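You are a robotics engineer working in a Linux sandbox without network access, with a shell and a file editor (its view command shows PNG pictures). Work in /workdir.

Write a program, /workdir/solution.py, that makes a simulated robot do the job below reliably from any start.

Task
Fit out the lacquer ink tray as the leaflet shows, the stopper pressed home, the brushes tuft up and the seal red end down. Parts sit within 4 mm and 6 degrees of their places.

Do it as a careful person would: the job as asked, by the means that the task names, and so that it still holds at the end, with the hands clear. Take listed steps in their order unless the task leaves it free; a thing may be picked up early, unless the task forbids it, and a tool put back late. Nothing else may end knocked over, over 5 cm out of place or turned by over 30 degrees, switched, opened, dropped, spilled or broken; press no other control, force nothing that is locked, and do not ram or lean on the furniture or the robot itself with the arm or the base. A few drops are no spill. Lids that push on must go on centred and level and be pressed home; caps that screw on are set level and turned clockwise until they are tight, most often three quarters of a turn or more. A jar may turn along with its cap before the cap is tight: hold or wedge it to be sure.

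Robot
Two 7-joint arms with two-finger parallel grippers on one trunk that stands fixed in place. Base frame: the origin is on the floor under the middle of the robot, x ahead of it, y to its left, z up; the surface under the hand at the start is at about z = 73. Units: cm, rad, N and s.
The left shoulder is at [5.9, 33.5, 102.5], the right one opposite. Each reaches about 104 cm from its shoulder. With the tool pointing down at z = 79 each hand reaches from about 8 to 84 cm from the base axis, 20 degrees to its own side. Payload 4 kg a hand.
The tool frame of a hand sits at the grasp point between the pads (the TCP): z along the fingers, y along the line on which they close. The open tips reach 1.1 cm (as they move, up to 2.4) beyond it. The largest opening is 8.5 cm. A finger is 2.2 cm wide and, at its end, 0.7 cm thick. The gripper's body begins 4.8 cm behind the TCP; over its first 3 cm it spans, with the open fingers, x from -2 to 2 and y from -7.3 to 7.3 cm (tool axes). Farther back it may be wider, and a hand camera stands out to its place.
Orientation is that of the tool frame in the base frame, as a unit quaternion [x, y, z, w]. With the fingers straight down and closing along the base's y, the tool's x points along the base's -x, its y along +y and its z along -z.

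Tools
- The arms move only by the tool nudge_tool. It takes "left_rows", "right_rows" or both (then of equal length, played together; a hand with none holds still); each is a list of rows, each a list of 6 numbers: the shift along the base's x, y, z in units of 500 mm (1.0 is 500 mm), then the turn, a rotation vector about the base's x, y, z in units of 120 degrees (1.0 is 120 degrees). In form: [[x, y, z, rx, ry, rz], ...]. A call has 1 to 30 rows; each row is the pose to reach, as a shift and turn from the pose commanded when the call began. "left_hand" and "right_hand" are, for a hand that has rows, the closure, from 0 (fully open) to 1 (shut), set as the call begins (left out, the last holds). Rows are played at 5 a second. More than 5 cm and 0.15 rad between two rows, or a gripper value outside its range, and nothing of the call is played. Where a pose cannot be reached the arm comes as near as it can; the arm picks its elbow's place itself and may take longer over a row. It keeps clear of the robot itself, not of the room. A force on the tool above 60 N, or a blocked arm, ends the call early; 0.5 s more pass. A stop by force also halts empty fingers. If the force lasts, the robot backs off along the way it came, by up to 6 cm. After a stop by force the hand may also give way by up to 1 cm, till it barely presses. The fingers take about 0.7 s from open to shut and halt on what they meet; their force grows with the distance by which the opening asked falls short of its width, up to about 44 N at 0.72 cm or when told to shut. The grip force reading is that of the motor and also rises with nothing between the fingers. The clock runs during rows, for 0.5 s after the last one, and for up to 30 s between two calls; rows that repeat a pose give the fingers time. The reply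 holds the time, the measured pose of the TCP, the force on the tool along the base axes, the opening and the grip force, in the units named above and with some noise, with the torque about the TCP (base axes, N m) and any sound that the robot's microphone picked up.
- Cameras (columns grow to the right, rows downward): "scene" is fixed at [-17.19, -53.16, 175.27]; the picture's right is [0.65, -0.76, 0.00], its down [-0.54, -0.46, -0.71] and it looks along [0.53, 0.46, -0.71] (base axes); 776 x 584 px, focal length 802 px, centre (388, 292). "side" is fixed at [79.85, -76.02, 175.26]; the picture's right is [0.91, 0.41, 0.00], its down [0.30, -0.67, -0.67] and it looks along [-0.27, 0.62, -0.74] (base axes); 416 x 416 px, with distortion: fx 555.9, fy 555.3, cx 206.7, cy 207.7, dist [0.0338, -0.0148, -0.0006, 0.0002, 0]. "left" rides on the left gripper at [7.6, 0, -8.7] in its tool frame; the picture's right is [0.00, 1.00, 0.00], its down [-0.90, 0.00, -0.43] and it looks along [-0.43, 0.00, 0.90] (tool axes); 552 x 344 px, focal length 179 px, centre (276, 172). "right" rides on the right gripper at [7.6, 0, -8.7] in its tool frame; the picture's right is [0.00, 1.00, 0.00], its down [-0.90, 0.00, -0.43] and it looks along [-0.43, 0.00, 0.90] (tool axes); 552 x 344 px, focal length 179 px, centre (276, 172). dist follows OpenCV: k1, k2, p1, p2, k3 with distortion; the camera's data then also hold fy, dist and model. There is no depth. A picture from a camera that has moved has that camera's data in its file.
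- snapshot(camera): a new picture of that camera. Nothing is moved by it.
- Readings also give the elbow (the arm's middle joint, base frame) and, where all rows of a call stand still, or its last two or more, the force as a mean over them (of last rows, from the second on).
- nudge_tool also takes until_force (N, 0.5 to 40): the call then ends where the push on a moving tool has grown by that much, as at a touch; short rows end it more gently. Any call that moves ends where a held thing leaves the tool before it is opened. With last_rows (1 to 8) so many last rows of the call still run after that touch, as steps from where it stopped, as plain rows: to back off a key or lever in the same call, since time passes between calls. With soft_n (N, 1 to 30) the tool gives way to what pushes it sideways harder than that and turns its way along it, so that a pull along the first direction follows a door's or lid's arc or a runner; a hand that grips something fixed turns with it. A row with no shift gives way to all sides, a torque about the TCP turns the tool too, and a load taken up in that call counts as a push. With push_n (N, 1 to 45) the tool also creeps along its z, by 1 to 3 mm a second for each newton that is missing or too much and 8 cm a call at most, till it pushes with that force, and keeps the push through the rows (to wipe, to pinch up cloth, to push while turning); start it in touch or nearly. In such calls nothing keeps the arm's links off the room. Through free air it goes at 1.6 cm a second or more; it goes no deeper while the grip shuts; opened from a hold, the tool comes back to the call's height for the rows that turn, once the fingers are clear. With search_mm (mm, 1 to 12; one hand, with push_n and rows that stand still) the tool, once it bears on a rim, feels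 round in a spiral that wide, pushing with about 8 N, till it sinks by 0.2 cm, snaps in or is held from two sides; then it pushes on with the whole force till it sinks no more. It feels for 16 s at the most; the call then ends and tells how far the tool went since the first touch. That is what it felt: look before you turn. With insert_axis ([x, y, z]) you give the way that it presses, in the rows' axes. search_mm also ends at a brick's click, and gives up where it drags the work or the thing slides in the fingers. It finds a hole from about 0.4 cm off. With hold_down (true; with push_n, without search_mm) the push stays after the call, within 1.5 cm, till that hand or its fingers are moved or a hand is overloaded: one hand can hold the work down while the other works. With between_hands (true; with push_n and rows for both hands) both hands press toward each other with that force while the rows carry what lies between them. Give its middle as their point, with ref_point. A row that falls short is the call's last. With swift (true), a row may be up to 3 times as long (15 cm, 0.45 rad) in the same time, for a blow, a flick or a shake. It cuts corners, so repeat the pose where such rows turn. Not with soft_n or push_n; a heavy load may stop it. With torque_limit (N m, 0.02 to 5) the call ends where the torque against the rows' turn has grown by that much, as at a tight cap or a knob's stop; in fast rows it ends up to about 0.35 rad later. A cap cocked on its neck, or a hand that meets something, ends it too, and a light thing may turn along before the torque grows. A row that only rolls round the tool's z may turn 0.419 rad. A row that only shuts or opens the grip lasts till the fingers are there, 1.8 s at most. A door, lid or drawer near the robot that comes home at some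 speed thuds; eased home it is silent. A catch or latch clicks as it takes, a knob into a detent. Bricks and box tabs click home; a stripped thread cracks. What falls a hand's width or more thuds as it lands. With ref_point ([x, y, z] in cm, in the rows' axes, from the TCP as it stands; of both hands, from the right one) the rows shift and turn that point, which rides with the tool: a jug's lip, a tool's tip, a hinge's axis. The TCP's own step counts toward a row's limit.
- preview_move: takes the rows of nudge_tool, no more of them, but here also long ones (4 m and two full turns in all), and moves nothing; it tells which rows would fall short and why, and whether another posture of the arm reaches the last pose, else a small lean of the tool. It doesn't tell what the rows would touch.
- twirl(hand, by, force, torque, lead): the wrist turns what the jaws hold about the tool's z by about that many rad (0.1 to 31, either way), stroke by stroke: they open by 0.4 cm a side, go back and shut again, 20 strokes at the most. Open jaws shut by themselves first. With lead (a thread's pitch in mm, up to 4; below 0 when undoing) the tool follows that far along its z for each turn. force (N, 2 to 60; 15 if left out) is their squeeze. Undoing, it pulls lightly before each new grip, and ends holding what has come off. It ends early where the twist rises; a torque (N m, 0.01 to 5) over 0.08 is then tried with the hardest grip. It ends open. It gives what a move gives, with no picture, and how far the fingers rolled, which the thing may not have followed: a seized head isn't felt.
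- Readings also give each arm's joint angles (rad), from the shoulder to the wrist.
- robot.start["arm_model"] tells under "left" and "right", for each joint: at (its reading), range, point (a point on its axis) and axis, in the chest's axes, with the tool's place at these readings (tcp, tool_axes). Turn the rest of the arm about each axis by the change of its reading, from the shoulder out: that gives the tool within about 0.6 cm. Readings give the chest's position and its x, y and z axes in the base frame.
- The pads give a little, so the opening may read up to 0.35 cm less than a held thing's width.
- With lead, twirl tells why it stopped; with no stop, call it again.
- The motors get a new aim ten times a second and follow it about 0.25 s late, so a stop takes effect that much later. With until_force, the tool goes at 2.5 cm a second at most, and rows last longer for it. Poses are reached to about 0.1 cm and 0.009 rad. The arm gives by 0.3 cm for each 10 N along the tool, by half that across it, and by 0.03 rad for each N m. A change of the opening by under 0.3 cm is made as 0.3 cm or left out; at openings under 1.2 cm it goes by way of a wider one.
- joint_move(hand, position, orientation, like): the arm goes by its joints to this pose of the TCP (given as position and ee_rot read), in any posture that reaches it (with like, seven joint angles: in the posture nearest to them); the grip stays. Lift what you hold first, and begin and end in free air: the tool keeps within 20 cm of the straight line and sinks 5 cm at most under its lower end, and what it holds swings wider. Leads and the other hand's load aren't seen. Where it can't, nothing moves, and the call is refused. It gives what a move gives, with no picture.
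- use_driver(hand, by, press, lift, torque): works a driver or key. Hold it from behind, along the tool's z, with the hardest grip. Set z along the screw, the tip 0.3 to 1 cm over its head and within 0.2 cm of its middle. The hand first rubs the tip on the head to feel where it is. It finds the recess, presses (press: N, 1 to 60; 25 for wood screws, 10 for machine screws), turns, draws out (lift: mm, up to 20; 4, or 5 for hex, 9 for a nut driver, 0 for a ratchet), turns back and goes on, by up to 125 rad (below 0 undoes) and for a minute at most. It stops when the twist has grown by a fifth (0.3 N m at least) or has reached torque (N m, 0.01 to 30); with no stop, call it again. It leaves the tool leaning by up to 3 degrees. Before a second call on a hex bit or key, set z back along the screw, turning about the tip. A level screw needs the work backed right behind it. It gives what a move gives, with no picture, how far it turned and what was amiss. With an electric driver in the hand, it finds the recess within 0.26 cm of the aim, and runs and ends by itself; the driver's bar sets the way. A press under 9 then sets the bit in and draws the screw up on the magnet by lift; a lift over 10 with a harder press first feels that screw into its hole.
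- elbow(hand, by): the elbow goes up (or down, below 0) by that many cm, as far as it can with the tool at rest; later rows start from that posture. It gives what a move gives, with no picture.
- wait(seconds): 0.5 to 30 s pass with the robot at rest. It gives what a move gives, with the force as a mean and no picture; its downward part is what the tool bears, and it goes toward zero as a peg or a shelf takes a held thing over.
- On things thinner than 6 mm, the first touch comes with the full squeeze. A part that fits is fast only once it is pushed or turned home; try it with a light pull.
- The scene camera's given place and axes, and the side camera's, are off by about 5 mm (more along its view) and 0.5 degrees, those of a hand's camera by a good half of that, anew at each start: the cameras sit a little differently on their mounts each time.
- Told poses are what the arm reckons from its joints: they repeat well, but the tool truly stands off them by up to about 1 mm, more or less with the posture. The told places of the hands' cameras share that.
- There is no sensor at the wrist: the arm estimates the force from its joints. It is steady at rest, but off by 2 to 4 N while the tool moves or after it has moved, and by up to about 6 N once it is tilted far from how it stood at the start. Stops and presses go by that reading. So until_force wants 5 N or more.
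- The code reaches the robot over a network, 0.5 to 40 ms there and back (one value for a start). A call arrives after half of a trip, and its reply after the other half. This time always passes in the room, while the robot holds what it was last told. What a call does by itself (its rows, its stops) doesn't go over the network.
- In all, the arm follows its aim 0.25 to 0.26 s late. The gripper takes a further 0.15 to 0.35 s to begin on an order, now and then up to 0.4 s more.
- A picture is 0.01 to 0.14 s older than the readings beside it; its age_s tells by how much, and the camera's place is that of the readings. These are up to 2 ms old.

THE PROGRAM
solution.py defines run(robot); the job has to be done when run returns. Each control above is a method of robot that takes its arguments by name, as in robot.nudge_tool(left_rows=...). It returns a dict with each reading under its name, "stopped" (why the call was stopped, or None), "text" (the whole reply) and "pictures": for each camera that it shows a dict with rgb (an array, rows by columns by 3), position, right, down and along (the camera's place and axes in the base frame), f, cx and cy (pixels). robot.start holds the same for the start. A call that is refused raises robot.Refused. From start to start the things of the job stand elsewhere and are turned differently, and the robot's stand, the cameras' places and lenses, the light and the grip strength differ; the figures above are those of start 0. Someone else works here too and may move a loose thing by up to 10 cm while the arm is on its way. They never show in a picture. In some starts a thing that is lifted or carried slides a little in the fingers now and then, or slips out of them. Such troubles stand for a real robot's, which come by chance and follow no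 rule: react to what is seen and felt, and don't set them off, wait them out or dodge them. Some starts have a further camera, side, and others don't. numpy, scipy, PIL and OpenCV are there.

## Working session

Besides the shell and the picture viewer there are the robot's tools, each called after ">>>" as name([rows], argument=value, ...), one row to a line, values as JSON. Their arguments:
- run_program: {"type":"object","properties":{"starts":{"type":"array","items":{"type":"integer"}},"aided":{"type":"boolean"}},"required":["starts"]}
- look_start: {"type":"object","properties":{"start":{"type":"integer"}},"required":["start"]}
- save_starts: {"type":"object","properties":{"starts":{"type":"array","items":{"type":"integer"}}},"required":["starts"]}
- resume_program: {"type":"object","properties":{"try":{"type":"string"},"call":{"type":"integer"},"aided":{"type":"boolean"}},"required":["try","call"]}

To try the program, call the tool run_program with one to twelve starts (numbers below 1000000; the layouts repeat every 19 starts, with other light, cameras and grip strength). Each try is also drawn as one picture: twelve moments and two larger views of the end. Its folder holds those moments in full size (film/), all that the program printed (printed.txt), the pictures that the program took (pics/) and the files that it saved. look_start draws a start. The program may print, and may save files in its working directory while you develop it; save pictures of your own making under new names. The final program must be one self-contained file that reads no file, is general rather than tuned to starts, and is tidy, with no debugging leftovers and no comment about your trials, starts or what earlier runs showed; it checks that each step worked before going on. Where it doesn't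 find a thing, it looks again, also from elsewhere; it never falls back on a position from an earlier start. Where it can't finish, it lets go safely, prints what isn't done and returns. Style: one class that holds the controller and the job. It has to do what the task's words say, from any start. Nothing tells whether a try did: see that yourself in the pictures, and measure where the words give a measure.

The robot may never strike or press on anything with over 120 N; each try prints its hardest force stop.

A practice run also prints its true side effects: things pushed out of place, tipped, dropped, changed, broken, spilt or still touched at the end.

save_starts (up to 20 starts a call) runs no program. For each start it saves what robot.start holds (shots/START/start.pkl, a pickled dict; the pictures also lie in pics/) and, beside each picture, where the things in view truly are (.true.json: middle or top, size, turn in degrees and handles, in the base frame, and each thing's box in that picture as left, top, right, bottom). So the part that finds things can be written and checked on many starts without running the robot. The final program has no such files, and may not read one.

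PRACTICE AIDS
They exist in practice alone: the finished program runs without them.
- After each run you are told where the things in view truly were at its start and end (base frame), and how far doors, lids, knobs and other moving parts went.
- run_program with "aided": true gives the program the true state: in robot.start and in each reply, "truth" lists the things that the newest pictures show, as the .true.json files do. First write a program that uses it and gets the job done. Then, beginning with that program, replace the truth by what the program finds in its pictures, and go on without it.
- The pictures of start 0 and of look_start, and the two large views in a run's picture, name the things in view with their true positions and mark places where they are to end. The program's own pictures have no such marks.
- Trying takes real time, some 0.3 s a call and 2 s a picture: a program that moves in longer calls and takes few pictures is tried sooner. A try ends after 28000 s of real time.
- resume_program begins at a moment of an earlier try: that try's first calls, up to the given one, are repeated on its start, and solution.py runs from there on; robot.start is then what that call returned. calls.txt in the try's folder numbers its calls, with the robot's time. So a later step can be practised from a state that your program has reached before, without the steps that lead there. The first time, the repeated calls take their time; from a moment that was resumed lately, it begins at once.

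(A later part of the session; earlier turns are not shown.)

```bash
cd /workdir && cat src/c_vision.py && cat src/e_planner.py
```

```text
# ------------------------------------------------------------------------------------- seeing

DARK, EDGE_NOISE, EDGE_CONTRAST = 0.12, 0.06, 0.07
SEEN, GLIMPSED, CLEAR = 0.35, 0.25, 3.0


def view_of(picture):
    """A picture with its camera, its colours and the strength of its edges in each direction."""
    pose = shift(*picture["position"])
    pose[:3, :3] = Rotation.from_matrix(np.array([picture[key] for key in ("right", "down", "along")]).T).as_matrix()
    image = cv2.GaussianBlur(np.float32(picture["rgb"]) / 255, (0, 0), 0.6)
    colours = cv2.transform(np.log(cv2.GaussianBlur(image, (0, 0), 0.6) + 0.04),
                            np.array([[1 / 3, 1 / 3, 1 / 3], [1, -1, 0], [0, 1, -1]]))
    x, y = (cv2.Sobel(np.log(image + DARK), -1, k, 1 - k) / 8 for k in (1, 0))
    return SimpleNamespace(pose=pose, focal=picture["f"], shape=image.shape[:2],
                           centre=np.array([picture["cx"], picture["cy"]]) - 0.5, image=image, colours=colours,
                           tensor=np.dstack([(x * x).sum(2), (y * y).sum(2), (x * y).sum(2)]), features=None, layers={})


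def project(view, points, pose=np.eye(4)):
    """The pixels of these points, and their depths."""
    local = carry(np.float32(inverse(view.pose) @ pose), np.float32(points))
    depth = np.maximum(local[..., 2], 0.05)
    return view.centre + view.focal * local[..., :2] / depth[..., None], depth


def render(view, solids):
    """The depth and the material that the view would show, at half its resolution."""
    size = np.array(view.shape[::-1]) // 2
    depth, material = np.full(size[::-1], 999.0, np.float32), np.zeros(size[::-1], np.uint8)
    for solid in solids:
        pixels, depths = project(view, solid.corners)
        low = np.clip(np.floor(pixels.min(0) / 2), 0, size).astype(int)
        high = np.clip(np.ceil(pixels.max(0) / 2) + 1, 0, size).astype(int)
        if depths.max() < 0.1 or (high <= low).any():
            continue
        window = np.s_[low[1]:high[1], low[0]:high[0]]
        rows, columns = 2 * np.mgrid[window] + 0.5
        rays = np.stack([columns - view.centre[0], rows - view.centre[1], np.full(rows.shape, view.focal)], -1)
        reach = strike(solid, view.pose[:3, 3], rays.reshape(-1, 3) @ view.pose[:3, :3].T / view.focal)[0]
        nearer = reach.reshape(rows.shape) < depth[window]
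        depth[window][nearer] = reach[nearer.ravel()]
        material[window][nearer] = MATERIALS.index(solid.material)
    return depth, material


def sample(image, pixels, blend=cv2.INTER_LINEAR):
    """The picture's values between its pixels."""
    flat = pixels.reshape(-1, pixels.shape[-2], 2).astype(np.float32)
    values = cv2.remap(image, flat, None, blend, borderMode=cv2.BORDER_REPLICATE)
    return values.reshape(pixels.shape[:-1] + image.shape[2:])


def outline(model, pose, eye):
    """Which of the model's edge points show from this place as a border, a fold or a change of colour."""
    eye, points = carry(inverse(pose), eye), model.edges.points
    if not model.solids:
        return np.ones(len(points), bool)
    rays = points - eye
    distance = np.linalg.norm(rays, axis=1)
    across = unit(np.cross(rays, model.edges.along))
    rays = unit(np.vstack([rays, rays + 0.012 * across, rays - 0.012 * across]))
    reach, normal, material = np.full(len(rays), 1e3), np.zeros_like(rays), np.zeros(len(rays), int)
    for solid in model.solids:
        met, face = strike(solid, eye, rays)
        nearer = met < reach
        reach[nearer], normal[nearer] = met[nearer], solid.normals[face[nearer]]
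        material[nearer] = MATERIALS.index(solid.material)
    reach, normal, material = (np.split(values, 3) for values in (reach, normal, material))
    border = (np.maximum(*reach[1:]) > distance + 0.4) & (abs(reach[1] - reach[2]) > 0.4)
    return (reach[0] > distance - 0.05) & (border | (material[1] != material[2]) | ((normal[1] * normal[2]).sum(1) < 0.8) & (reach[1] < 1e3))


def unhidden(cover, pixels, depths):
    """Whether the points lie in the picture and before all else that it shows."""
    return depths < sample(cover, pixels / 2 - 0.25, cv2.INTER_NEAREST)


def edge_terms(sight, model, pose, reach):
    """Looks across each edge of the model for the edge in the picture.

    Returns rows of: the edge point, how its pixel moves with it, the way to the edge found and its weight.
    """
    view = sight.view
    shown = outline(model, pose, view.pose[:3, 3])
    points, along = carry(pose, model.edges.points[shown]), model.edges.along[shown] @ pose[:3, :3].T
    pixels, depths = project(view, points)
    free = unhidden(sight.cover, pixels, depths)
    if not free.any():
        return np.zeros((0, 8))
    points, pixels, depths = points[free], pixels[free], depths[free]
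    run = (project(view, points + 0.01 * along[free])[0] - pixels) * 100 * model.edges.length[shown][free, None]
    tangent = unit(run)
    normal = tangent[:, ::-1] * (1, -1)
    offsets = np.arange(-reach - 1, reach + 1.1, 0.5)
    lines = pixels[:, None] + offsets[:, None] * normal[:, None]
    profile = sum(sample(view.image, lines + side * tangent[:, None]) for side in (-1, 0, 1)) / 3
    slope = np.linalg.norm(profile[:, 2:] - profile[:, :-2], axis=2)
    before, here, after = slope[:, :-2], slope[:, 1:-1], slope[:, 2:]
    contrast = here / (profile[:, 2:-2].mean(2) + DARK) * (here >= before) * (here > after)
    pick = np.arange(len(points)), (np.sqrt(contrast) * np.exp(-(offsets[2:-2] / reach) ** 2)).argmax(1)
    way = offsets[2:-2][pick[1]] + 0.25 * (after - before)[pick] / np.maximum((2 * here - before - after)[pick], 1e-6)
    weight = contrast[pick] ** 2 / (contrast[pick] ** 2 + EDGE_NOISE ** 2) * np.minimum(np.linalg.norm(run, axis=1) / 3, 1.0)
    lean = ((pixels - view.centre) * normal).sum(1, keepdims=True) / view.focal
    gradient = np.c_[normal, -lean] @ view.pose[:3, :3].T * (view.focal / depths[:, None])
    return np.c_[points, gradient, np.clip(way, -reach, reach), weight]


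def robust_step(matrix, offsets, weights, stiffness, strain, scale):
    """The step that explains the offsets, outliers aside, against springs to the expected pose."""
    step = np.zeros(matrix.shape[1])
    for _ in range(4):
        weight = weights / (1 + ((offsets - matrix @ step) / scale) ** 2) ** 2
        information = matrix.T @ (matrix * weight[:, None]) + stiffness
        step = np.linalg.solve(information, matrix.T @ (weight * offsets) - stiffness @ strain)
    return step


def springs(spread, axes=np.eye(3)):
    """The stiffness for a pose known to within these spreads (cm and degrees) along these axes."""
    frame = np.kron(np.eye(2), axes)
    return frame @ np.diag((np.asarray(spread, float) * np.repeat([1.0, np.pi / 180], 3)) ** -2) @ frame.T


def align(sights, model, pose, stiffness, reaches=(4, 3, 2, 2), expected=None, about=None):
    """The pose at which the model's edges lie on those of the pictures."""
    expected = pose if expected is None else expected
    middle = shift(*(model.middle if about is None else about))
    for reach in reaches:
        terms = np.vstack([edge_terms(sight, model, pose, reach) for sight in sights])
        centre = (pose @ middle)[:3, 3]
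        strain = difference(expected @ middle, pose @ middle)
        levers = np.c_[terms[:, 3:6], np.cross(terms[:, :3] - centre, terms[:, 3:6])]
        pose = stepped(pose, robust_step(levers, terms[:, 6], terms[:, 7], stiffness, strain, reach / 2), centre)
    return pose


# ----------------------------------------------------------------------------------- planning

MAX_LEAN, FULL_GAP = 65.0, 8.52
CAMERA_PLACE = np.array([7.6, 0.0, -10.0])
ROW_UNITS = np.repeat([50.0, np.radians(120)], 3)


@functools.lru_cache(maxsize=None)
def gripper_points(gap):
    """Points on the pads' ends, on the whole fingers, and on the body of the gripper."""
    solids = gripper_solids(gap)
    pads = np.vstack([solid.corners for solid in solids[:2]])
    fingers = [solid.corners for solid in solids[:8]] + [edge_points([solid], 0.5).points for solid in solids[:6]]
    fingers += [edge_points([solid], 0.9).points for solid in solids[6:8]]
    body = [solid.corners for solid in solids[8:]] + [face_points(solids[6:], 1.3).points]
    body = np.vstack(body)
    return np.float32(pads[pads[:, 2] > 0]), np.float32(np.vstack(fingers)), np.float32(body[body[:, 2] < -4.7])


def grasps_of(part, pinch):
    """Poses of the tool in the part's frame, by direction and by place, and how insecure each hold is."""
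    low, high = np.array([(pinch.xs[k], 0.0, pinch.zs[k]) for k in (0, 1)])
    xs, zs = (np.linspace(a - 1.05, b + 1.05, 2 * round((b - a + 2.1) / 0.3) + 1) if b - a < 4
              else np.linspace(a, b, 17) for a, b in (pinch.xs, pinch.zs))
    places = np.array([(x, 0.0, z) for x in xs for z in zs])
    flips = (0, 180) if len(part.symmetries) % 2 else (0,)
    turns = np.array([turn("y", pitch) @ turn("z", flip) for pitch in range(0, 360, 15) for flip in flips])
    tools = rigid(np.c_[places, 0 * places]) @ turns[:, None] @ shift(z=1.1 - fingertip(pinch.width))
    contacts = np.clip(places, low, high)
    x, _, z = np.moveaxis((contacts - places) @ turns[:, :3, :3], -1, 0)
    bite = np.min([1.1 - abs(x), 1.1 - z, (1.8 - abs(x) - z) / np.sqrt(2)], 0)
    cost = 0.6 / np.maximum(bite, 0.1) ** 2 + part.heft * np.linalg.norm(carry(pinch.frame, contacts) - part.balance, axis=1)
    pad = tools[..., 2, :] @ np.c_[gripper_solids(pinch.width)[0].corners, np.ones(12)].T
    cost[(bite < 0.3) | (pad.min(-1) < pinch.span[0]) | (pad.max(-1) > pinch.span[1])] = np.inf
    clarity = (unit(carry(pinch.frame @ turns, CAMERA_PLACE)) @ part.aspects.T).max(1)
    cost += 2.0 * (clarity.max() - clarity)[:, None]
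    return pinch.frame @ tools, cost


def site_of(relief, solids):
    """The reliefs, with their margins, that the gripper must clear where these solids lie."""
    whole = relief_of(solids, relief)
    return SimpleNamespace(shut=widened(relief, 0.1), open=widened(whole, 0.1), body=widened(whole, 0.7),
                           near=widened(relief, 0.5), far=widened(relief, 1.5))


def fit_at(site, tools, width, allowance):
    """For each pose of the tool at a site: how cramped it is, the best opening, and how far it must stay up."""
    tools, options = np.float32(tools), []
    shut = carry(tools, gripper_points(width)[1])
    for slack, cost in ((1.6, 0.0), (0.7, 0.6)):
        gap = float(np.clip(width + slack, 1.4, FULL_GAP))
        fingers, body = (carry(tools, points) for points in gripper_points(gap)[1:])
        drop = np.max([0.12 - headroom(site.shut, shut), 0.12 - headroom(site.open, fingers),
                       0.6 - headroom(site.body, body), np.zeros(len(tools))], 0)
        cost += (0.8 * (headroom(site.near, fingers) + drop < 0) + 0.8 * (headroom(site.far, body) + drop < 1.2)
                 + 0.5 * (drop > 0) + 2.5 * drop)
        options.append([np.where(drop > allowance, np.inf, cost), np.full(len(tools), gap), drop])
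    return np.where(options[0][0] <= options[1][0], *options)


def cheapest(own, ends, examine, limit):
    """The row of least cost and its best column at each end, or None if it costs more than the limit.

    The tables of the ends hold lower bounds; examine(end, rows, columns) gives what is still to be added.
    """
    checked = [np.zeros(table.shape, bool) for table in ends]
    for batch in itertools.count(20, 10):
        totals = own + sum(table.min(1) for table in ends)
        rows = np.argsort(totals)[:batch]
        rows = rows[totals[rows] < limit]
        if not len(rows):
            return None
        columns = [table[rows].argmin(1) for table in ends]
        fresh = [~marks[rows, picks] for marks, picks in zip(checked, columns)]
        if not any(flags[0] for flags in fresh):
            return totals[rows[0]], rows[0], [picks[0] for picks in columns]
        for end, flags in enumerate(fresh):
            if flags.any():
                index = rows[flags], columns[end][flags]
                ends[end][index] += examine(end, *index)
                checked[end][index] = True


def straight(start, end):
    """Closely spaced poses from one to another."""
    return stepped(start, np.linspace(0, 1, 400)[:, None] * difference(start, end))


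def sweeps(start, end, home):
    """The ways from one pose to another, each with how much of a detour it is.

    They turn either way round: as the tool leans, or upright in between, or also drawn toward a home place.
    """
    shares = np.linspace(0, 1, 400)[:, None]
    relative = Rotation.from_matrix(end[:3, :3] @ start[:3, :3].T)
    yaw = 2 * np.arctan2(*relative.as_quat(canonical=True)[2:])
    swing = (Rotation.from_rotvec([0, 0, -yaw]) * relative).as_rotvec()
    shifts, bulge = shares * (end - start)[:3, 3], np.clip(4 * np.minimum(shares, 1 - shares), 0, 1)
    for total in (yaw, yaw - np.copysign(2 * np.pi, yaw)):
        turns = Rotation.from_rotvec(shares * (0, 0, total)) * Rotation.from_rotvec(shares * swing)
        axes = turns.apply(start[:3, 2])
        righting = unit(np.cross(axes, (0, 0, -1))) * np.arccos(np.clip(-axes[:, 2:], -1, 1))
        for righted, drawn in ((0, 0.0), (0, 0.4), (1, 0.0), (1, 0.4)):
            steps = np.c_[shifts + drawn * bulge * (home - start[:3, 3] - shifts) * (1, 1, 0),
                          (Rotation.from_rotvec(righted * bulge * righting) * turns).as_rotvec()]
            yield stepped(start, steps), righted, drawn + 0.05 * abs(total)


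def paced(poses, pace):
    """Rows along closely spaced poses, at most the pace apart, and closer at both ends."""
    turns = Rotation.from_matrix(poses[:, :3, :3])
    lengths = np.maximum(np.linalg.norm(np.diff(poses[:, :3, 3], axis=0), axis=1) / pace,
                         (turns[1:] * turns[:-1].inv()).magnitude() / 0.12).cumsum()
    middles = np.arange(int(lengths[-1] + 3) if lengths[-1] > 0.5 else 1) + 0.5
    marks = np.minimum(np.minimum(middles, middles[::-1]) / 2, 1).cumsum()
    return list(poses[1:][np.searchsorted(lengths, lengths[-1] * marks[:-1] / marks[-1])]) + [poses[-1]]
```

```bash
cd /workdir && cat src/b_models.py && cat hooks.py
```

```text
# ------------------------------------------------------------------------------------- models
# The tray's frame has its origin on the board under the tray's middle, x to the right and y away
# from the robot. A part's frame has its origin under the part's middle.

TABLE_HEIGHT, BOARD, FLOOR, WALL = 73.0, 0.9, 0.6, 2.0
SLOT_X, SLOT_Y = -2.4, 2.5
HOLE_DEPTH = 2.7

# How each material looks beside the board: its brightness, redness and yellowness (all logarithmic),
# and the spreads of its brightness, saturation and hue.
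COLOURS = {
    "other": (0.0, 0.1, 0.1, 0.9, 0.35, 0.3),
    "board": (0.0, 0.14, 0.19, 0.22, 0.04, 0.016),
    "table": (0.5, 0.09, 0.21, 0.25, 0.06, 0.018),
    "paper": (0.5, 0.01, 0.0, 0.4, 0.08, 0.05),
    "gripper": (-0.65, 0.01, -0.01, 0.6, 0.07, 0.08),
    "lacquer": (-1.0, 0.11, 0.01, 0.45, 0.16, 0.08),
    "red lacquer": (-0.46, 0.87, 0.09, 0.3, 0.2, 0.05),
    "beech": (0.0, 0.26, 0.39, 0.28, 0.06, 0.02),
    "paulownia": (0.18, 0.1, 0.215, 0.36, 0.06, 0.022),
    "stone": (-0.45, 0.14, -0.09, 0.45, 0.04, 0.055),
    "wood": (0.1, 0.25, 0.36, 0.5, 0.075, 0.022),
    "white": (0.38, 0.001, 0.015, 0.42, 0.05, 0.05),
    "paste": (-0.59, 1.0, 0.04, 0.25, 0.12, 0.05),
    "cobalt": (-0.25, -0.22, -0.45, 0.25, 0.13, 0.05),
    "copper": (-0.11, 0.49, 0.38, 0.42, 0.15, 0.045),
    "hole": (-1.6, 0.3, 0.15, 0.35, 0.17, 0.12),
    "brass": (-0.18, 0.22, 0.72, 0.45, 0.22, 0.05),
    "vermilion": (-0.25, 0.84, 0.25, 0.35, 0.2, 0.11),
    "walnut": (-0.45, 0.25, 0.19, 0.38, 0.11, 0.04),
    "ebony": (-0.75, 0.19, 0.23, 0.42, 0.14, 0.05),
    "horn": (-0.85, 0.1, 0.1, 0.45, 0.1, 0.05),
    "jade": (0.05, -0.21, 0.24, 0.28, 0.05, 0.055),
    "bamboo": (0.05, 0.2, 0.47, 0.25, 0.06, 0.022),
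}
MATERIALS = list(COLOURS)
# Backgrounds that can pass for a material when they are in shadow or mirror the room.
LOOK_ALIKES = {"paulownia": ["table", "paper"], "ebony": ["board", "lacquer", "walnut"], "horn": ["board", "lacquer", "walnut"]}
BOARD_COLOUR = -1.15, 0.26, 0.25
RACK_BASE = block(17.0, 3.0, (0.0, 0.4), "beech", (23.0, 14.0))
# The strokes of the two gold characters on the ink stick, each from one x and y to another.
INSCRIPTION = [(0.03, 1.8, 0.03, 0.4), (-0.45, 1.5, 0.57, 1.5), (-0.65, 1.08, 0.7, 1.08), (-0.38, 1.72, -0.6, 1.33),
               (-0.05, 0.98, -0.63, 0.5), (0.1, 0.98, 0.68, 0.5), (0.03, -0.62, 0.03, -1.9), (-0.48, -0.62, -0.48, -1.0),
               (0.52, -0.62, 0.52, -1.0), (-0.48, -0.62, 0.52, -0.62), (-0.48, -0.98, 0.52, -0.98),
               (-0.52, -1.15, 0.55, -1.15), (-0.65, -1.33, 0.68, -1.33), (-0.6, -1.53, 0.63, -1.53),
               (-0.52, -1.72, 0.55, -1.72), (-0.65, -1.92, 0.68, -1.92)]
CLUTTER = box((-80.0, -40.0), (-16.0, 44.0), (0.0, 7.0), "other")
FINGER_SHADE = box((-1.1, 1.1), (-0.7, 0.7), (-6.0, 2.3), "gripper")
# The edges of the open gripper that show best in its camera, in the tool's frame.
GRIPPER_OUTLINE = wire_model([(-0.87, 4.2, 0.98, -0.88, 4.18, -2.16), (-0.93, 4.22, -2.6, -1.02, 4.28, -2.66),
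                              (1.2, 4.35, -0.22, 1.18, 4.37, -2.54), (1.23, 4.84, 0.2, 1.25, 4.84, -2.4),
                              (1.22, 4.52, -2.74, 1.17, 4.89, -2.71), (0.82, 5.52, -1.33, 0.8, 5.54, -2.31),
                              (0.82, 5.98, -3.18, 0.82, 6.51, -3.38), (1.33, 7.24, -4.39, 1.36, 6.97, -6.3),
                              (1.68, 3.02, -4.83, 1.73, 2.24, -5.75), (0.82, 1.84, -5.08, 0.86, 2.15, -5.32),
                              (1.08, 0.69, -4.89, 1.09, 1.23, -4.88)])


def tray_solids():
    """The floor, the walls, and the linings that have the slots for the dividers."""
    height, slot = (FLOOR, WALL - 0.05), 0.35
    solids = [box((-9.3, 9.3), (-9.5, 9.5), (0.0, FLOOR), "lacquer"),
              box((-8.6, 8.6), (-8.8, 8.8), (0.1, FLOOR + 0.002), "red lacquer")]
    solids += [box(xs, (-9.5, 9.5), height, "lacquer") for xs in ((-9.3, -8.9), (8.5, 9.3))]
    solids += [box((-9.3, 9.3), ys, height, "lacquer") for ys in ((-9.5, -9.1), (9.1, 9.5))]
    solids.append(box((4.1, 4.5), (-8.7, 8.7), height, "lacquer"))
    for ys in ((-9.2, -8.7), (8.7, 9.2)):
        solids += [box(xs, ys, height, "lacquer") for xs in ((-8.5, SLOT_X - slot), (SLOT_X + slot, 8.5))]
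    for xs in ((-9.0, -8.5), (3.7, 4.2)):
        solids += [box(xs, ys, height, "lacquer") for ys in ((-9.2, SLOT_Y - slot), (SLOT_Y + slot, 9.2))]
    return solids


def fixture_solids():
    """The board's rack, cleats and stopper block."""
    solids = [block(17.0, 3.0, (0.0, 3.2), "beech", (23.0, 14.0)),
              block(1.8, 1.8, (0.0, 1.2), "beech", (-27.6, 15.0))]
    solids += [block(4.0, 0.6, (0.0, 0.8), "beech", (-17.0, y)) for y in (8.5, 13.5)]
    solids += [block(2.4, 0.4, (0.0, 0.5), "beech", (x * reach, y + side))
               for y, reach in ((14.0, 4.5), (18.0, 7.1)) for x in (-1, 1) for side in (-0.55, 0.55)]
    return solids


def ground_solids():
    """The board, the table, and the room that the leaflet takes."""
    return [box((-33.0, 33.0), (-12.0, 20.0), (-BOARD, 0.0), "board"),
            box((-80.0, 39.0), (-16.0, 44.0), (-4.0, -BOARD), "table"),
            wedge((-21.0, 21.0), [(22.1, -BOARD), (41.5, -BOARD), (38.0, 25.6), (37.2, 25.6)], "paper")]


def gripper_solids(gap):
    """The gripper and the wrist in the tool's frame; the two pads come first."""
    tip, half = fingertip(gap), gap / 2
    outline = [(-1.1, tip - 3.75), (1.1, tip - 3.75), (1.1, tip - 0.4), (0.7, tip), (-0.7, tip), (-1.1, tip - 0.4)]
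    knuckle = (5.9 + 0.16 * gap, -5.8 - 0.3 * gap)
    finger = [prism(*([(x, y, z) for x, z in outline] for y in (half + 0.7, half)), "gripper"),
              box((-0.8, 0.8), (half + 0.7, half + 1.3), (tip - 4.2, tip - 0.6), "gripper"),
              wedge((-1.4, 1.4), [(half + 0.1, tip - 4.9), (half + 3.0, tip - 4.9), (half + 2.9, tip - 3.7),
                                  (half + 1.2, tip - 2.9), (half + 0.1, tip - 3.7)], "gripper"),
              wedge((-1.95, 1.95), [(0.6, -9.0), (knuckle[0], knuckle[1] - 1.0), (knuckle[0], knuckle[1] + 0.5),
                                    (half + 2.9, tip - 4.2), (half + 0.1, tip - 3.9), (0.6, -5.5)], "gripper")]
    pairs = zip(finger, placed(turn("z", 180), finger))
    return [solid for pair in pairs for solid in pair] + [
        prism([(-3.1, -4.2, -9.5), (3.1, -4.2, -9.5), (3.1, 4.2, -9.5), (-3.1, 4.2, -9.5)],
              [(-2.0, -3.2, -4.8), (2.0, -3.2, -4.8), (2.0, 3.2, -4.8), (-2.0, 3.2, -4.8)], "gripper"),
        drum(3.9, (-24.0, -9.5), "gripper"), drum(5.2, (-37.0, -24.0), "gripper"),
        box((3.7, 9.5), (-1.3, 1.3), (-11.8, -7.7), "gripper"),
        box((3.0, 7.4), (-4.6, 4.6), (-16.0, -13.5), "gripper"),
        box((-5.6, -3.1), (-1.5, 1.5), (-11.3, -7.8), "gripper")]


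def fingertip(gap):
    """How far the fingers reach beyond the tool's point at this opening."""
    return np.sqrt(5.71 ** 2 - (gap / 2 - 0.49) ** 2) - 3.2


def pinch(width, xs, zs, frame=np.eye(4), span=(-30.0, 30.0), passing=False):
    """Two sides of a part that the pads can take, closing along the frame's y.

    They bear on the rectangle of xs and zs, and must themselves stay within the span of z.
    A passing hold serves only to offer the part to the other hand.
    """
    return SimpleNamespace(width=width, xs=xs, zs=zs, frame=frame, span=span, passing=passing)


def mark(strokes, blur, reach, height, colour):
    """The telltale for a pattern of strokes on a part's top, which shows as a change toward this colour."""
    axes = [np.linspace(-half, half, 2 * round(1.5 * half / blur) + 1) for half in reach]
    points = np.stack(np.meshgrid(*axes, [height]), -1)[:, :, 0]
    ink = np.vstack([np.linspace(stroke[:2], stroke[2:], 30) for stroke in strokes])
    distances = np.linalg.norm(points[..., None, :2] - ink, axis=-1).min(-1)
    pattern = np.exp(-(distances / blur) ** 2 / 2)
    return functools.partial(mark_score, SimpleNamespace(points=points, pattern=pattern, colour=np.array(colour)))


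def kit():
    """The tray and its parts, in the order in which they are looked for.

    A part has its seat in the frame of its host and goes in by its depth, with some play; the fingers may leave
    it the last allowance of that way. It is the same after 1 / turns of a full turn, and can lie in any of its attitudes,
    the usual one first. It is easily taken for its twins; its telltale scores each of them, and is seen
    best from its aspects. The fingers should take it near its balance point, the more so the heavier it is.
    """
    def part(solids, host, seat, depth, turns, pinches, attitudes=(), twins=(), aspects=((0, 0, 1), (0, 0, -1)),
             telltale=None, heft=0.15, balance=None, play=0.08, spacing=0.3):
        model = model_of(solids, spacing)
        centre = model.middle if balance is None else np.array([0.0, 0.0, balance])
        return SimpleNamespace(
            **vars(model), host=host, seat=seat, depth=depth, allowance=min(depth - 0.5, 0.9),
            snug=1.5 if depth > 2.0 else min(0.45, 0.55 * depth), play=play, pinches=pinches, heft=heft, balance=centre,
            symmetries=np.array([turn("z", 360 * k / turns) for k in range(turns)]), attitudes=attitudes or [erect],
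            twins=[shift(*centre) @ twin @ shift(*-centre) for twin in twins], aspects=unit(np.array(aspects, float)),
            telltale=telltale or functools.partial(shape_score, model))

    def divider(length, notch_at, bridge, seat, turns):
        solids = [box((-length / 2, notch_at - 0.36), (-0.29, 0.29), (0.0, 1.4), "paulownia"),
                  box((notch_at + 0.36, length / 2), (-0.29, 0.29), (0.0, 1.4), "paulownia"),
                  block(0.74, 0.58, bridge, "paulownia", (notch_at, 0.0))]
        notch = functools.partial(notch_score, model_of(solids, 0.3), np.array([notch_at, 0.0, 1.4 - np.mean(bridge)]))
        pinches = [pinch(0.6, (-length / 2, length / 2), (0.0, 1.4))]
        pinches += [pinch(1.4, (x, x), (-0.29, 0.29), shift(z=0.7) @ turn("x", 90), passing=True) for x in (-4.6, 4.6)]
        return part(solids, "tray", seat, 1.4, turns, pinches, [erect, turn("x", 90)],
                    flips[1:2] if turns == 2 else flips, around[::2], notch, heft=0.3)

    def dish(floor, inner, zs, material, seat_x, turns, **more):
        walls = [box(xs, (-5.28, 5.28), zs, material) for xs in ((-2.77, -inner[0]), (inner[0], 2.77))]
        walls += [box((-inner[0], inner[0]), ys, zs, material) for ys in ((-5.28, -inner[1]), (inner[1], 5.28))]
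        return part([floor, *walls], "tray", shift(seat_x, -3.25, FLOOR), 1.4, turns,
                    [pinch(5.58, (-5.28, 5.28), (0.0, zs[1]), across)], spacing=0.4, **more)

    def brush(radius, ferrule, belly, length, material, seat_y):
        solids = [drum((radius - 0.1, radius), (0.0, 0.1), material), drum(radius, (0.1, ferrule), material),
                  drum(radius, (ferrule, ferrule + 1.5), "horn"), drum(radius, (ferrule + 1.5, belly), "white"),
                  drum((radius, 0.08), (belly, length), "white")]
        return part(solids, "stand", shift(0, seat_y, 3.6 - HOLE_DEPTH), HOLE_DEPTH, 24,
                    [pinch(2 * radius, (0.0, 0.0), (0.0, ferrule), span=(0.0, ferrule))], [erect, turn("y", 90)],
                    aspects=around, balance=6.0, spacing=0.45)

    erect, across, flips = np.eye(4), turn("z", 90), [turn(axis, 180) for axis in "zxy"]
    around = [(0, 1, 0), (1, 0, 0), (0, -1, 0), (-1, 0, 0)]
    basin = wedge((-2.2, 2.2), [(-4.7, 0.0), (4.7, 0.0), (4.7, 1.3), (1.7, 2.2), (-4.7, 2.2)], "stone")
    well = mark([(-2, 3.2, -2, 4.4), (-2, 4.4, 2, 4.4), (2, 4.4, 2, 3.2)], 0.6, (1.9, 4.3), 2.2, (-1, 0, 0))
    inscription = mark(INSCRIPTION, 0.08, (0.9, 2.3), 1.49, (1, -0.33, 0.33))
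    spout = placed(shift(1.66, 0.0, 2.22) @ turn("y", 40), [drum((0.22, 0.17), (0.0, 1.38), "copper")])
    holes = [block(1.7, 1.7, (3.59, 3.603), "hole", (0.0, -6.3))]
    holes += [drum(radius, (3.59, 3.603), "hole", (0.0, y)) for radius, y in ((0.63, 6.3), (0.53, 2.1), (0.43, -2.1))]
    return {
        "tray": part(tray_solids(), None, None, 0.0, 1, [], spacing=0.7),
        "stand": part([block(3.76, 17.0, (0.0, 3.6), "walnut"), *holes], "tray", shift(6.5, 0, FLOOR), 1.4, 1,
                      [pinch(3.8, (-8.5, 8.5), (0.0, 3.6), across)], twins=flips[:1], heft=0.5, spacing=0.4),
        "inkstone": dish(basin, (2.2, 4.7), (0.0, 2.48), "stone", 0.8, 1, twins=flips[:1], telltale=well, heft=1.2),
        "rest": dish(block(5.54, 10.56, (0.0, 1.9), "wood"), (1.25, 4.37), (1.9, 2.38), "wood", -5.6, 2, heft=0.5),
        "pot": part([drum(2.6, (0.1, 1.4), "white"), drum(2.3, (0.0, 0.1), "white"), drum(2.1, (1.3, 1.403), "paste"),
                     *hoop(2.1, 2.6, (1.4, 2.47), "white")], "tray", shift(-5.6, 5.75, FLOOR), 1.4, 24,
                    [pinch(5.2, (0.0, 0.0), (0.1, 2.47))], heft=0.5, play=0.3),
        "lid": part([drum((1.9, 2.05), (0.0, 0.5), "white"), drum(2.6, (0.5, 0.8), "cobalt"),
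                     drum((2.6, 0.73), (0.8, 1.28), "cobalt"), drum(0.73, (1.28, 2.5), "white")],
                    "pot", shift(z=1.97), 0.5, 24, [pinch(1.48, (0.0, 0.0), (1.3, 2.5), span=(1.35, 30.0))], heft=0.5),
        "dropper": part([drum(2.5, (0.0, 2.15), "copper"), drum((2.45, 0.8), (2.15, 2.5), "copper"),
                         drum(0.8, (2.5, 3.5), "copper"), drum(0.4, (3.49, 3.503), "hole"), *spout],
                        "tray", shift(0.8, 5.75, FLOOR), 1.4, 1,
                        [pinch(1.56, (0.0, 0.0), (2.5, 3.5), turn("z", yaw), (2.6, 30.0)) for yaw in (-22.5, 22.5)],
                        twins=[turn("z", yaw) for yaw in range(2, 360, 2)], aspects=[(-1, 0, 2)],
                        telltale=functools.partial(shape_score, model_of(spout, 0.12)), heft=0.5, balance=2.0, play=0.4, spacing=0.25),
        "seal": part([block(1.58, 1.58, (0.003, 6.2), "jade"), block(1.5, 1.5, (0.0, 0.03), "paste")],
                     "stand", shift(0, -6.3, 3.6 - HOLE_DEPTH), HOLE_DEPTH, 4, [pinch(1.6, (-0.8, 0.8), (0.0, 6.2))],
                     [erect, turn("y", 90)], flips[1:2], spacing=0.25),
        "ink stick": part([block(2.18, 8.38, (0.0, 1.49), "vermilion")], "rest", shift(z=1.9), 0.5, 1,
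                          [pinch(2.2, (-4.19, 4.19), (0.0, 1.49), across),
                           pinch(1.5, (-4.19, 4.19), (-1.09, 1.09), shift(z=0.745) @ across @ turn("x", 90))],
                          [erect, turn("y", 90), turn("x", 90)], flips, [(0, 0, 1)], inscription, heft=0.3),
        "bamboo brush": brush(0.6, 13.5, 16.7, 19.1, "bamboo", 6.3),
        "black brush": brush(0.5, 12.4, 14.9, 17.4, "ebony", 2.1),
        "red brush": brush(0.4, 11.45, 13.85, 15.7, "vermilion", -2.1),
        "long divider": divider(17.98, SLOT_Y, (0.7, 1.4), shift(SLOT_X, 0, FLOOR) @ turn("z", 90), 1),
        "short divider": divider(12.78, 0.0, (0.0, 0.7), shift(SLOT_X, SLOT_Y, FLOOR), 2),
        "stopper": part([drum((0.28, 0.35), (0.0, 0.12), "brass"), drum(0.35, (0.12, 0.8), "brass"),
                         drum(0.75, (0.8, 1.02), "brass"), drum((0.38, 0.65), (1.02, 1.55), "brass"),
                         drum(0.65, (1.55, 2.38), "brass")], "dropper", shift(z=2.7), 0.8, 24,
                        [pinch(1.3, (0.0, 0.0), (1.55, 2.3), span=(1.05, 30.0)),
                         pinch(2.38, (0.0, 0.0), (0.0, 0.0), shift(z=1.19) @ turn("x", 90))],
                        [turn("y", -94), erect], aspects=around, balance=1.7, spacing=0.14),
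    }


# ======================================================================= development only
import pickle, sys, time, traceback
np.set_printoptions(precision=2, suppress=True, linewidth=250)
_NAME = {'purple inkstone': 'inkstone', 'ink stick rest': 'rest', 'vermilion ink stick': 'ink stick', 'copper water dropper': 'dropper',
         'seal paste pot': 'pot', 'blue porcelain lid': 'lid', 'walnut brush stand': 'stand', 'bamboo writing brush': 'bamboo brush',
         'black writing brush': 'black brush', 'red writing brush': 'red brush', 'green stone seal': 'seal', 'brass stopper': 'stopper',
         'lacquer ink tray': 'tray'}
_Q = []
_quality = quality
def quality(totals, trust=0.0):
    _Q.append(_quality(totals, trust)); return _Q[-1]
class TimeUp(Exception): pass
class DevJob(InkTrayJob):
    def __init__(s, robot):
        s.logf = open('log.txt', 'w'); s.states = []; s.truth = {}; s.events = []; s.name = ''; s.verbose = False; s.given_up = set()
        class Tap:
            def __getattr__(_, k): return getattr(robot, k)
            def snapshot(_, camera): s.snap = robot.snapshot(camera=camera); return s.snap
        super().__init__(Tap())
    def p(s, *a): print('%5.0f' % s.reading['t'], *a, file=s.logf, flush=True)
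    def ev(s, *a): s.p('!!', *a); s.events.append('%.0f ' % s.reading['t'] + ' '.join(map(str, a)))
    def q(s): r = np.array(_Q); _Q.clear(); return r
    def err(s, n):
        t = s.truth.get(n)
        if t is None or n not in s.poses: return ''
        part, pose = s.parts[n], s.poses[n]; per = 360 / len(part.symmetries)
        dy = (np.degrees(np.arctan2(pose[1, 0], pose[0, 0])) - t['yaw'] + per / 2) % per - per / 2 if per > 20 else 0
        return 'err %s yaw %.1f tilt %.1f/%d' % (carry(pose, part.middle) - t['centre'], dy, np.degrees(np.arccos(np.clip(pose[2, 2], -1, 1))), t['tilt'])
    def command(s, control, **k):
        if s.reading['t'] > LIMIT: raise TimeUp
        try: super().command(control, **k)
        finally:
            r, h = s.reading, s.hand; sound = [x for x in r if 'sound' in x or 'heard' in x]
            if r['stopped'] or sound or s.verbose or k.get('until_force', 9.0) != 9.0 or control != 'nudge_tool':
                s.p('    ', control[:5], h[0], {a: b for a, b in k.items() if a in ('until_force', 'push_n')}, np.array(r[h + '_position']), 'F', r[h + '_force'], 'T', r[h + '_ft_torque'], 'gap', r[h + '_finger_gap'], r[h + '_finger_force'],
                    (r['stopped'] or '').split('): ')[-1][:45], [(x, r[x]) for x in sound])
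                if sound and 'snap' not in str(r[sound[0]]): s.ev('sound', r[sound[0]])
            extra = [l for l in r['text'].split('\n') if l and l.split(':')[0] not in r and not l.startswith('stopped')]
            if extra: s.p('     text', ' | '.join(extra)[:200])
    def look(s, hand=None):
        v = super().look(hand); hand = v.hand
        for t in s.snap.get('truth') or []: s.truth[_NAME.get(t['name'], t['name'])] = t
        s.states.append(dict(tag=sys._getframe(1).f_code.co_name, name=s.name, hand=hand, tool=v.tool, gap=v.gap, number=v.number, t=s.reading['t'],
                             poses=dict(s.poses), since=dict(s.since), done=list(s.done), more=dict(missing=set(s.missing), staged=set(s.staged)), cameras=dict(s.cameras), board=s.board, colours=dict(s.board_colours),
                             held=s.held, hold=s.hold, grasp=s.grasp, width=s.width, truth=dict(s.truth), joints=s.reading[hand + '_joint angles'],
                             lens={k: x for k, x in s.snap['pictures'][hand].items() if k != 'rgb'}))
        s.p('  look', v.number, s.states[-1]['tag'], hand[0]); _Q.clear()
        return v
    def travel(s, goal, gap=None):
        super().travel(goal, gap); d = difference(s.tool(), goal); a, c = postures(s.hand, goal)
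        s.p('    travel', s.hand[0], goal[:3, 3], goal[:3, 2], 'miss', d[:3], np.round(d[3:] * 1000), 'q', np.array(s.reading[s.hand + '_joint angles']), a[4:], 'c %.1f' % c)
    def sweep_to(s, goal, gap=None):
        t = s.reading['t']; r = super().sweep_to(goal, gap)
        if not r: s.ev('no sweep', s.name, 'held' * bool(s.held), 'moved' * (t != s.reading['t'])); s.p('    from', s.tool()[:3, 3], s.tool()[:3, 2], s.reading[s.hand + '_joint angles'], 'to', goal[:3, 3], goal[:3, 2])
        return r
    def trim(s, goal, slack):
        s.trims = [difference(s.tool(), goal)]; super().trim(goal, slack)
        s.p('    trim %.2f' % slack, len(s.trims) - 1, ' '.join('%d' % x for x in np.round(s.trims[-1] * [100, 100, 100, 1000, 1000, 1000])))
    def correct_camera(s, views):
        c = s.cameras[s.hand]; super().correct_camera(views); s.p('cal', s.hand, difference(np.eye(4), inverse(c) @ s.cameras[s.hand]) * [1, 1, 1, 57, 57, 57], s.err('tray'))
    def find(s, n, views, area, count=10):
        pose, fit = super().find(n, views, area, count)
        if count < 10: _Q.clear(); quality(fit); return pose, fit
        old = s.poses.get(n); s.poses[n] = pose; s.p('find', n, len(views), 'q %.2f m %.0f' % (quality(fit), merit(fit)), s.err(n)); _Q.clear()
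        if old is None: del s.poses[n]
        else: s.poses[n] = old
        return pose, fit
    def track(s, n):
        r = super().track(n); s.p('  track', n, r, s.q(), s.err(n)); return r
    def search(s, n, k): s.ev('search', n, k); super().search(n, k)
    def pass_over(s, n):
        s.ev('pass', n); s.verbose = True
        try: super().pass_over(n)
        finally: s.verbose = False
    def set_down(s, places): s.ev('set down', s.held); super().set_down(places)
    def resolve(s, n, trust=0.0):
        r = super().resolve(n, trust); s.p('  resolve', n, r, s.err(n)); t = s.truth.get(n); part = s.parts[n]
        if t and t['tilt'] < 45 and part.twins:
            c = [s.poses[n] @ w for w in (np.eye(4), *part.twins)]
            k = int(np.argmin([min(np.linalg.norm(difference(p @ y, turn('z', t['yaw']))[3:]) for y in part.symmetries) for p in c]))
            if np.linalg.norm(difference(c[0], c[k])[3:]) > 0.08: s.ev('twin wrong', n, bool(r), round(np.degrees(np.linalg.norm(difference(c[0], c[k])[3:]))))
        return r
    def take(s, n, plan):
        s.p('take', n, plan.hand, 'cost %.1f' % plan.cost, 'lean %.0f' % angle(plan.tool[:3, 2], np.array([0, 0, -1.])), 'gap', plan.gap, 'skew' * int(plan.skew[1, 1] < 1), 'grasp', plan.grasp[:3, 3], plan.grasp[:3, 2], s.err(n))
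        super().take(n, plan); s.p('  held', s.gap(), s.reading[s.hand + '_finger_force'], s.reading[s.hand + '_force'])
    def sight_load(s, view, touched=False):
        g = s.grasp; super().sight_load(view, touched); pads = shift(z=fingertip(s.width) - .8); d = difference(pads, s.hold @ inverse(g) @ pads)
        s.p('  load', s.q(), d[:3], np.degrees(d[3:]), s.err(s.held))
        if not np.allclose(s.grasp, g, atol=0.003): s.ev('slid', s.held, d[:3], np.round(np.degrees(d[4]), 1))
    def sight_seat(s, n, view):
        old = s.seat(n)
        try: seat = super().sight_seat(n, view)
        finally: q = s.q()
        d = difference(old, seat); s.p('  seat', q, d[:3], np.degrees(d[3:]), s.err(s.parts[n].host)); return seat
    def glide(s, goal, pace=1.5, **k):
        r = super().glide(goal, pace, **k)
        if sys._getframe(1).f_code.co_name == 'trim': s.trims.append(difference(s.tool(), goal))
        if s.held and 'until_force' in k and sys._getframe(1).f_code.co_name == 'insert':
            h = (s.poses[s.held] - s.seat(s.held))[:3, 3]; s.p('  sunk to', h); s.probes += 1
        return r
    def insert(s, n):
        s.probes = 0
        try: return super().insert(n)
        finally:
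            if s.probes > 1: s.ev('probes', n, s.probes)
    def press(s, n):
        s.verbose = True
        try: super().press(n)
        finally: s.verbose = False
    def seated(s, n, view):
        r = super().seated(n, view); s.p('  seated', n, r, s.q(), 'misfit %.2f' % s.misfit(n, s.poses[n], s.seat(n)), s.err(n))
        if not r: s.ev('unseated', n)
        return r
    def attempt(s, n):
        s.p('=== attempt', n); s.tries += 1
        if s.tries > TRIES: raise StopIteration
        try: return super().attempt(n)
        except RuntimeError as e: s.ev('FAIL', n, str(e)[:60]); raise
    def fit(s, n):
        s.name = n; s.tries = 0
        if n in s.given_up: return
        try: super().fit(n)
        except (RuntimeError, StopIteration): s.ev('GAVE UP', n); s.given_up.add(n)
def run(robot):
    job = DevJob(robot)
    try: job.run()
    except TimeUp: job.ev('TIME UP')
    except Exception: job.ev(traceback.format_exc()[-500:])
    finally:
        pickle.dump(job.states, open('states.pkl', 'wb')); open('events.txt', 'w').write('\n'.join(job.events) + '\n'); print(len(job.events), 'events, t', job.reading['t'], 'cpu', round(time.process_time()))
```

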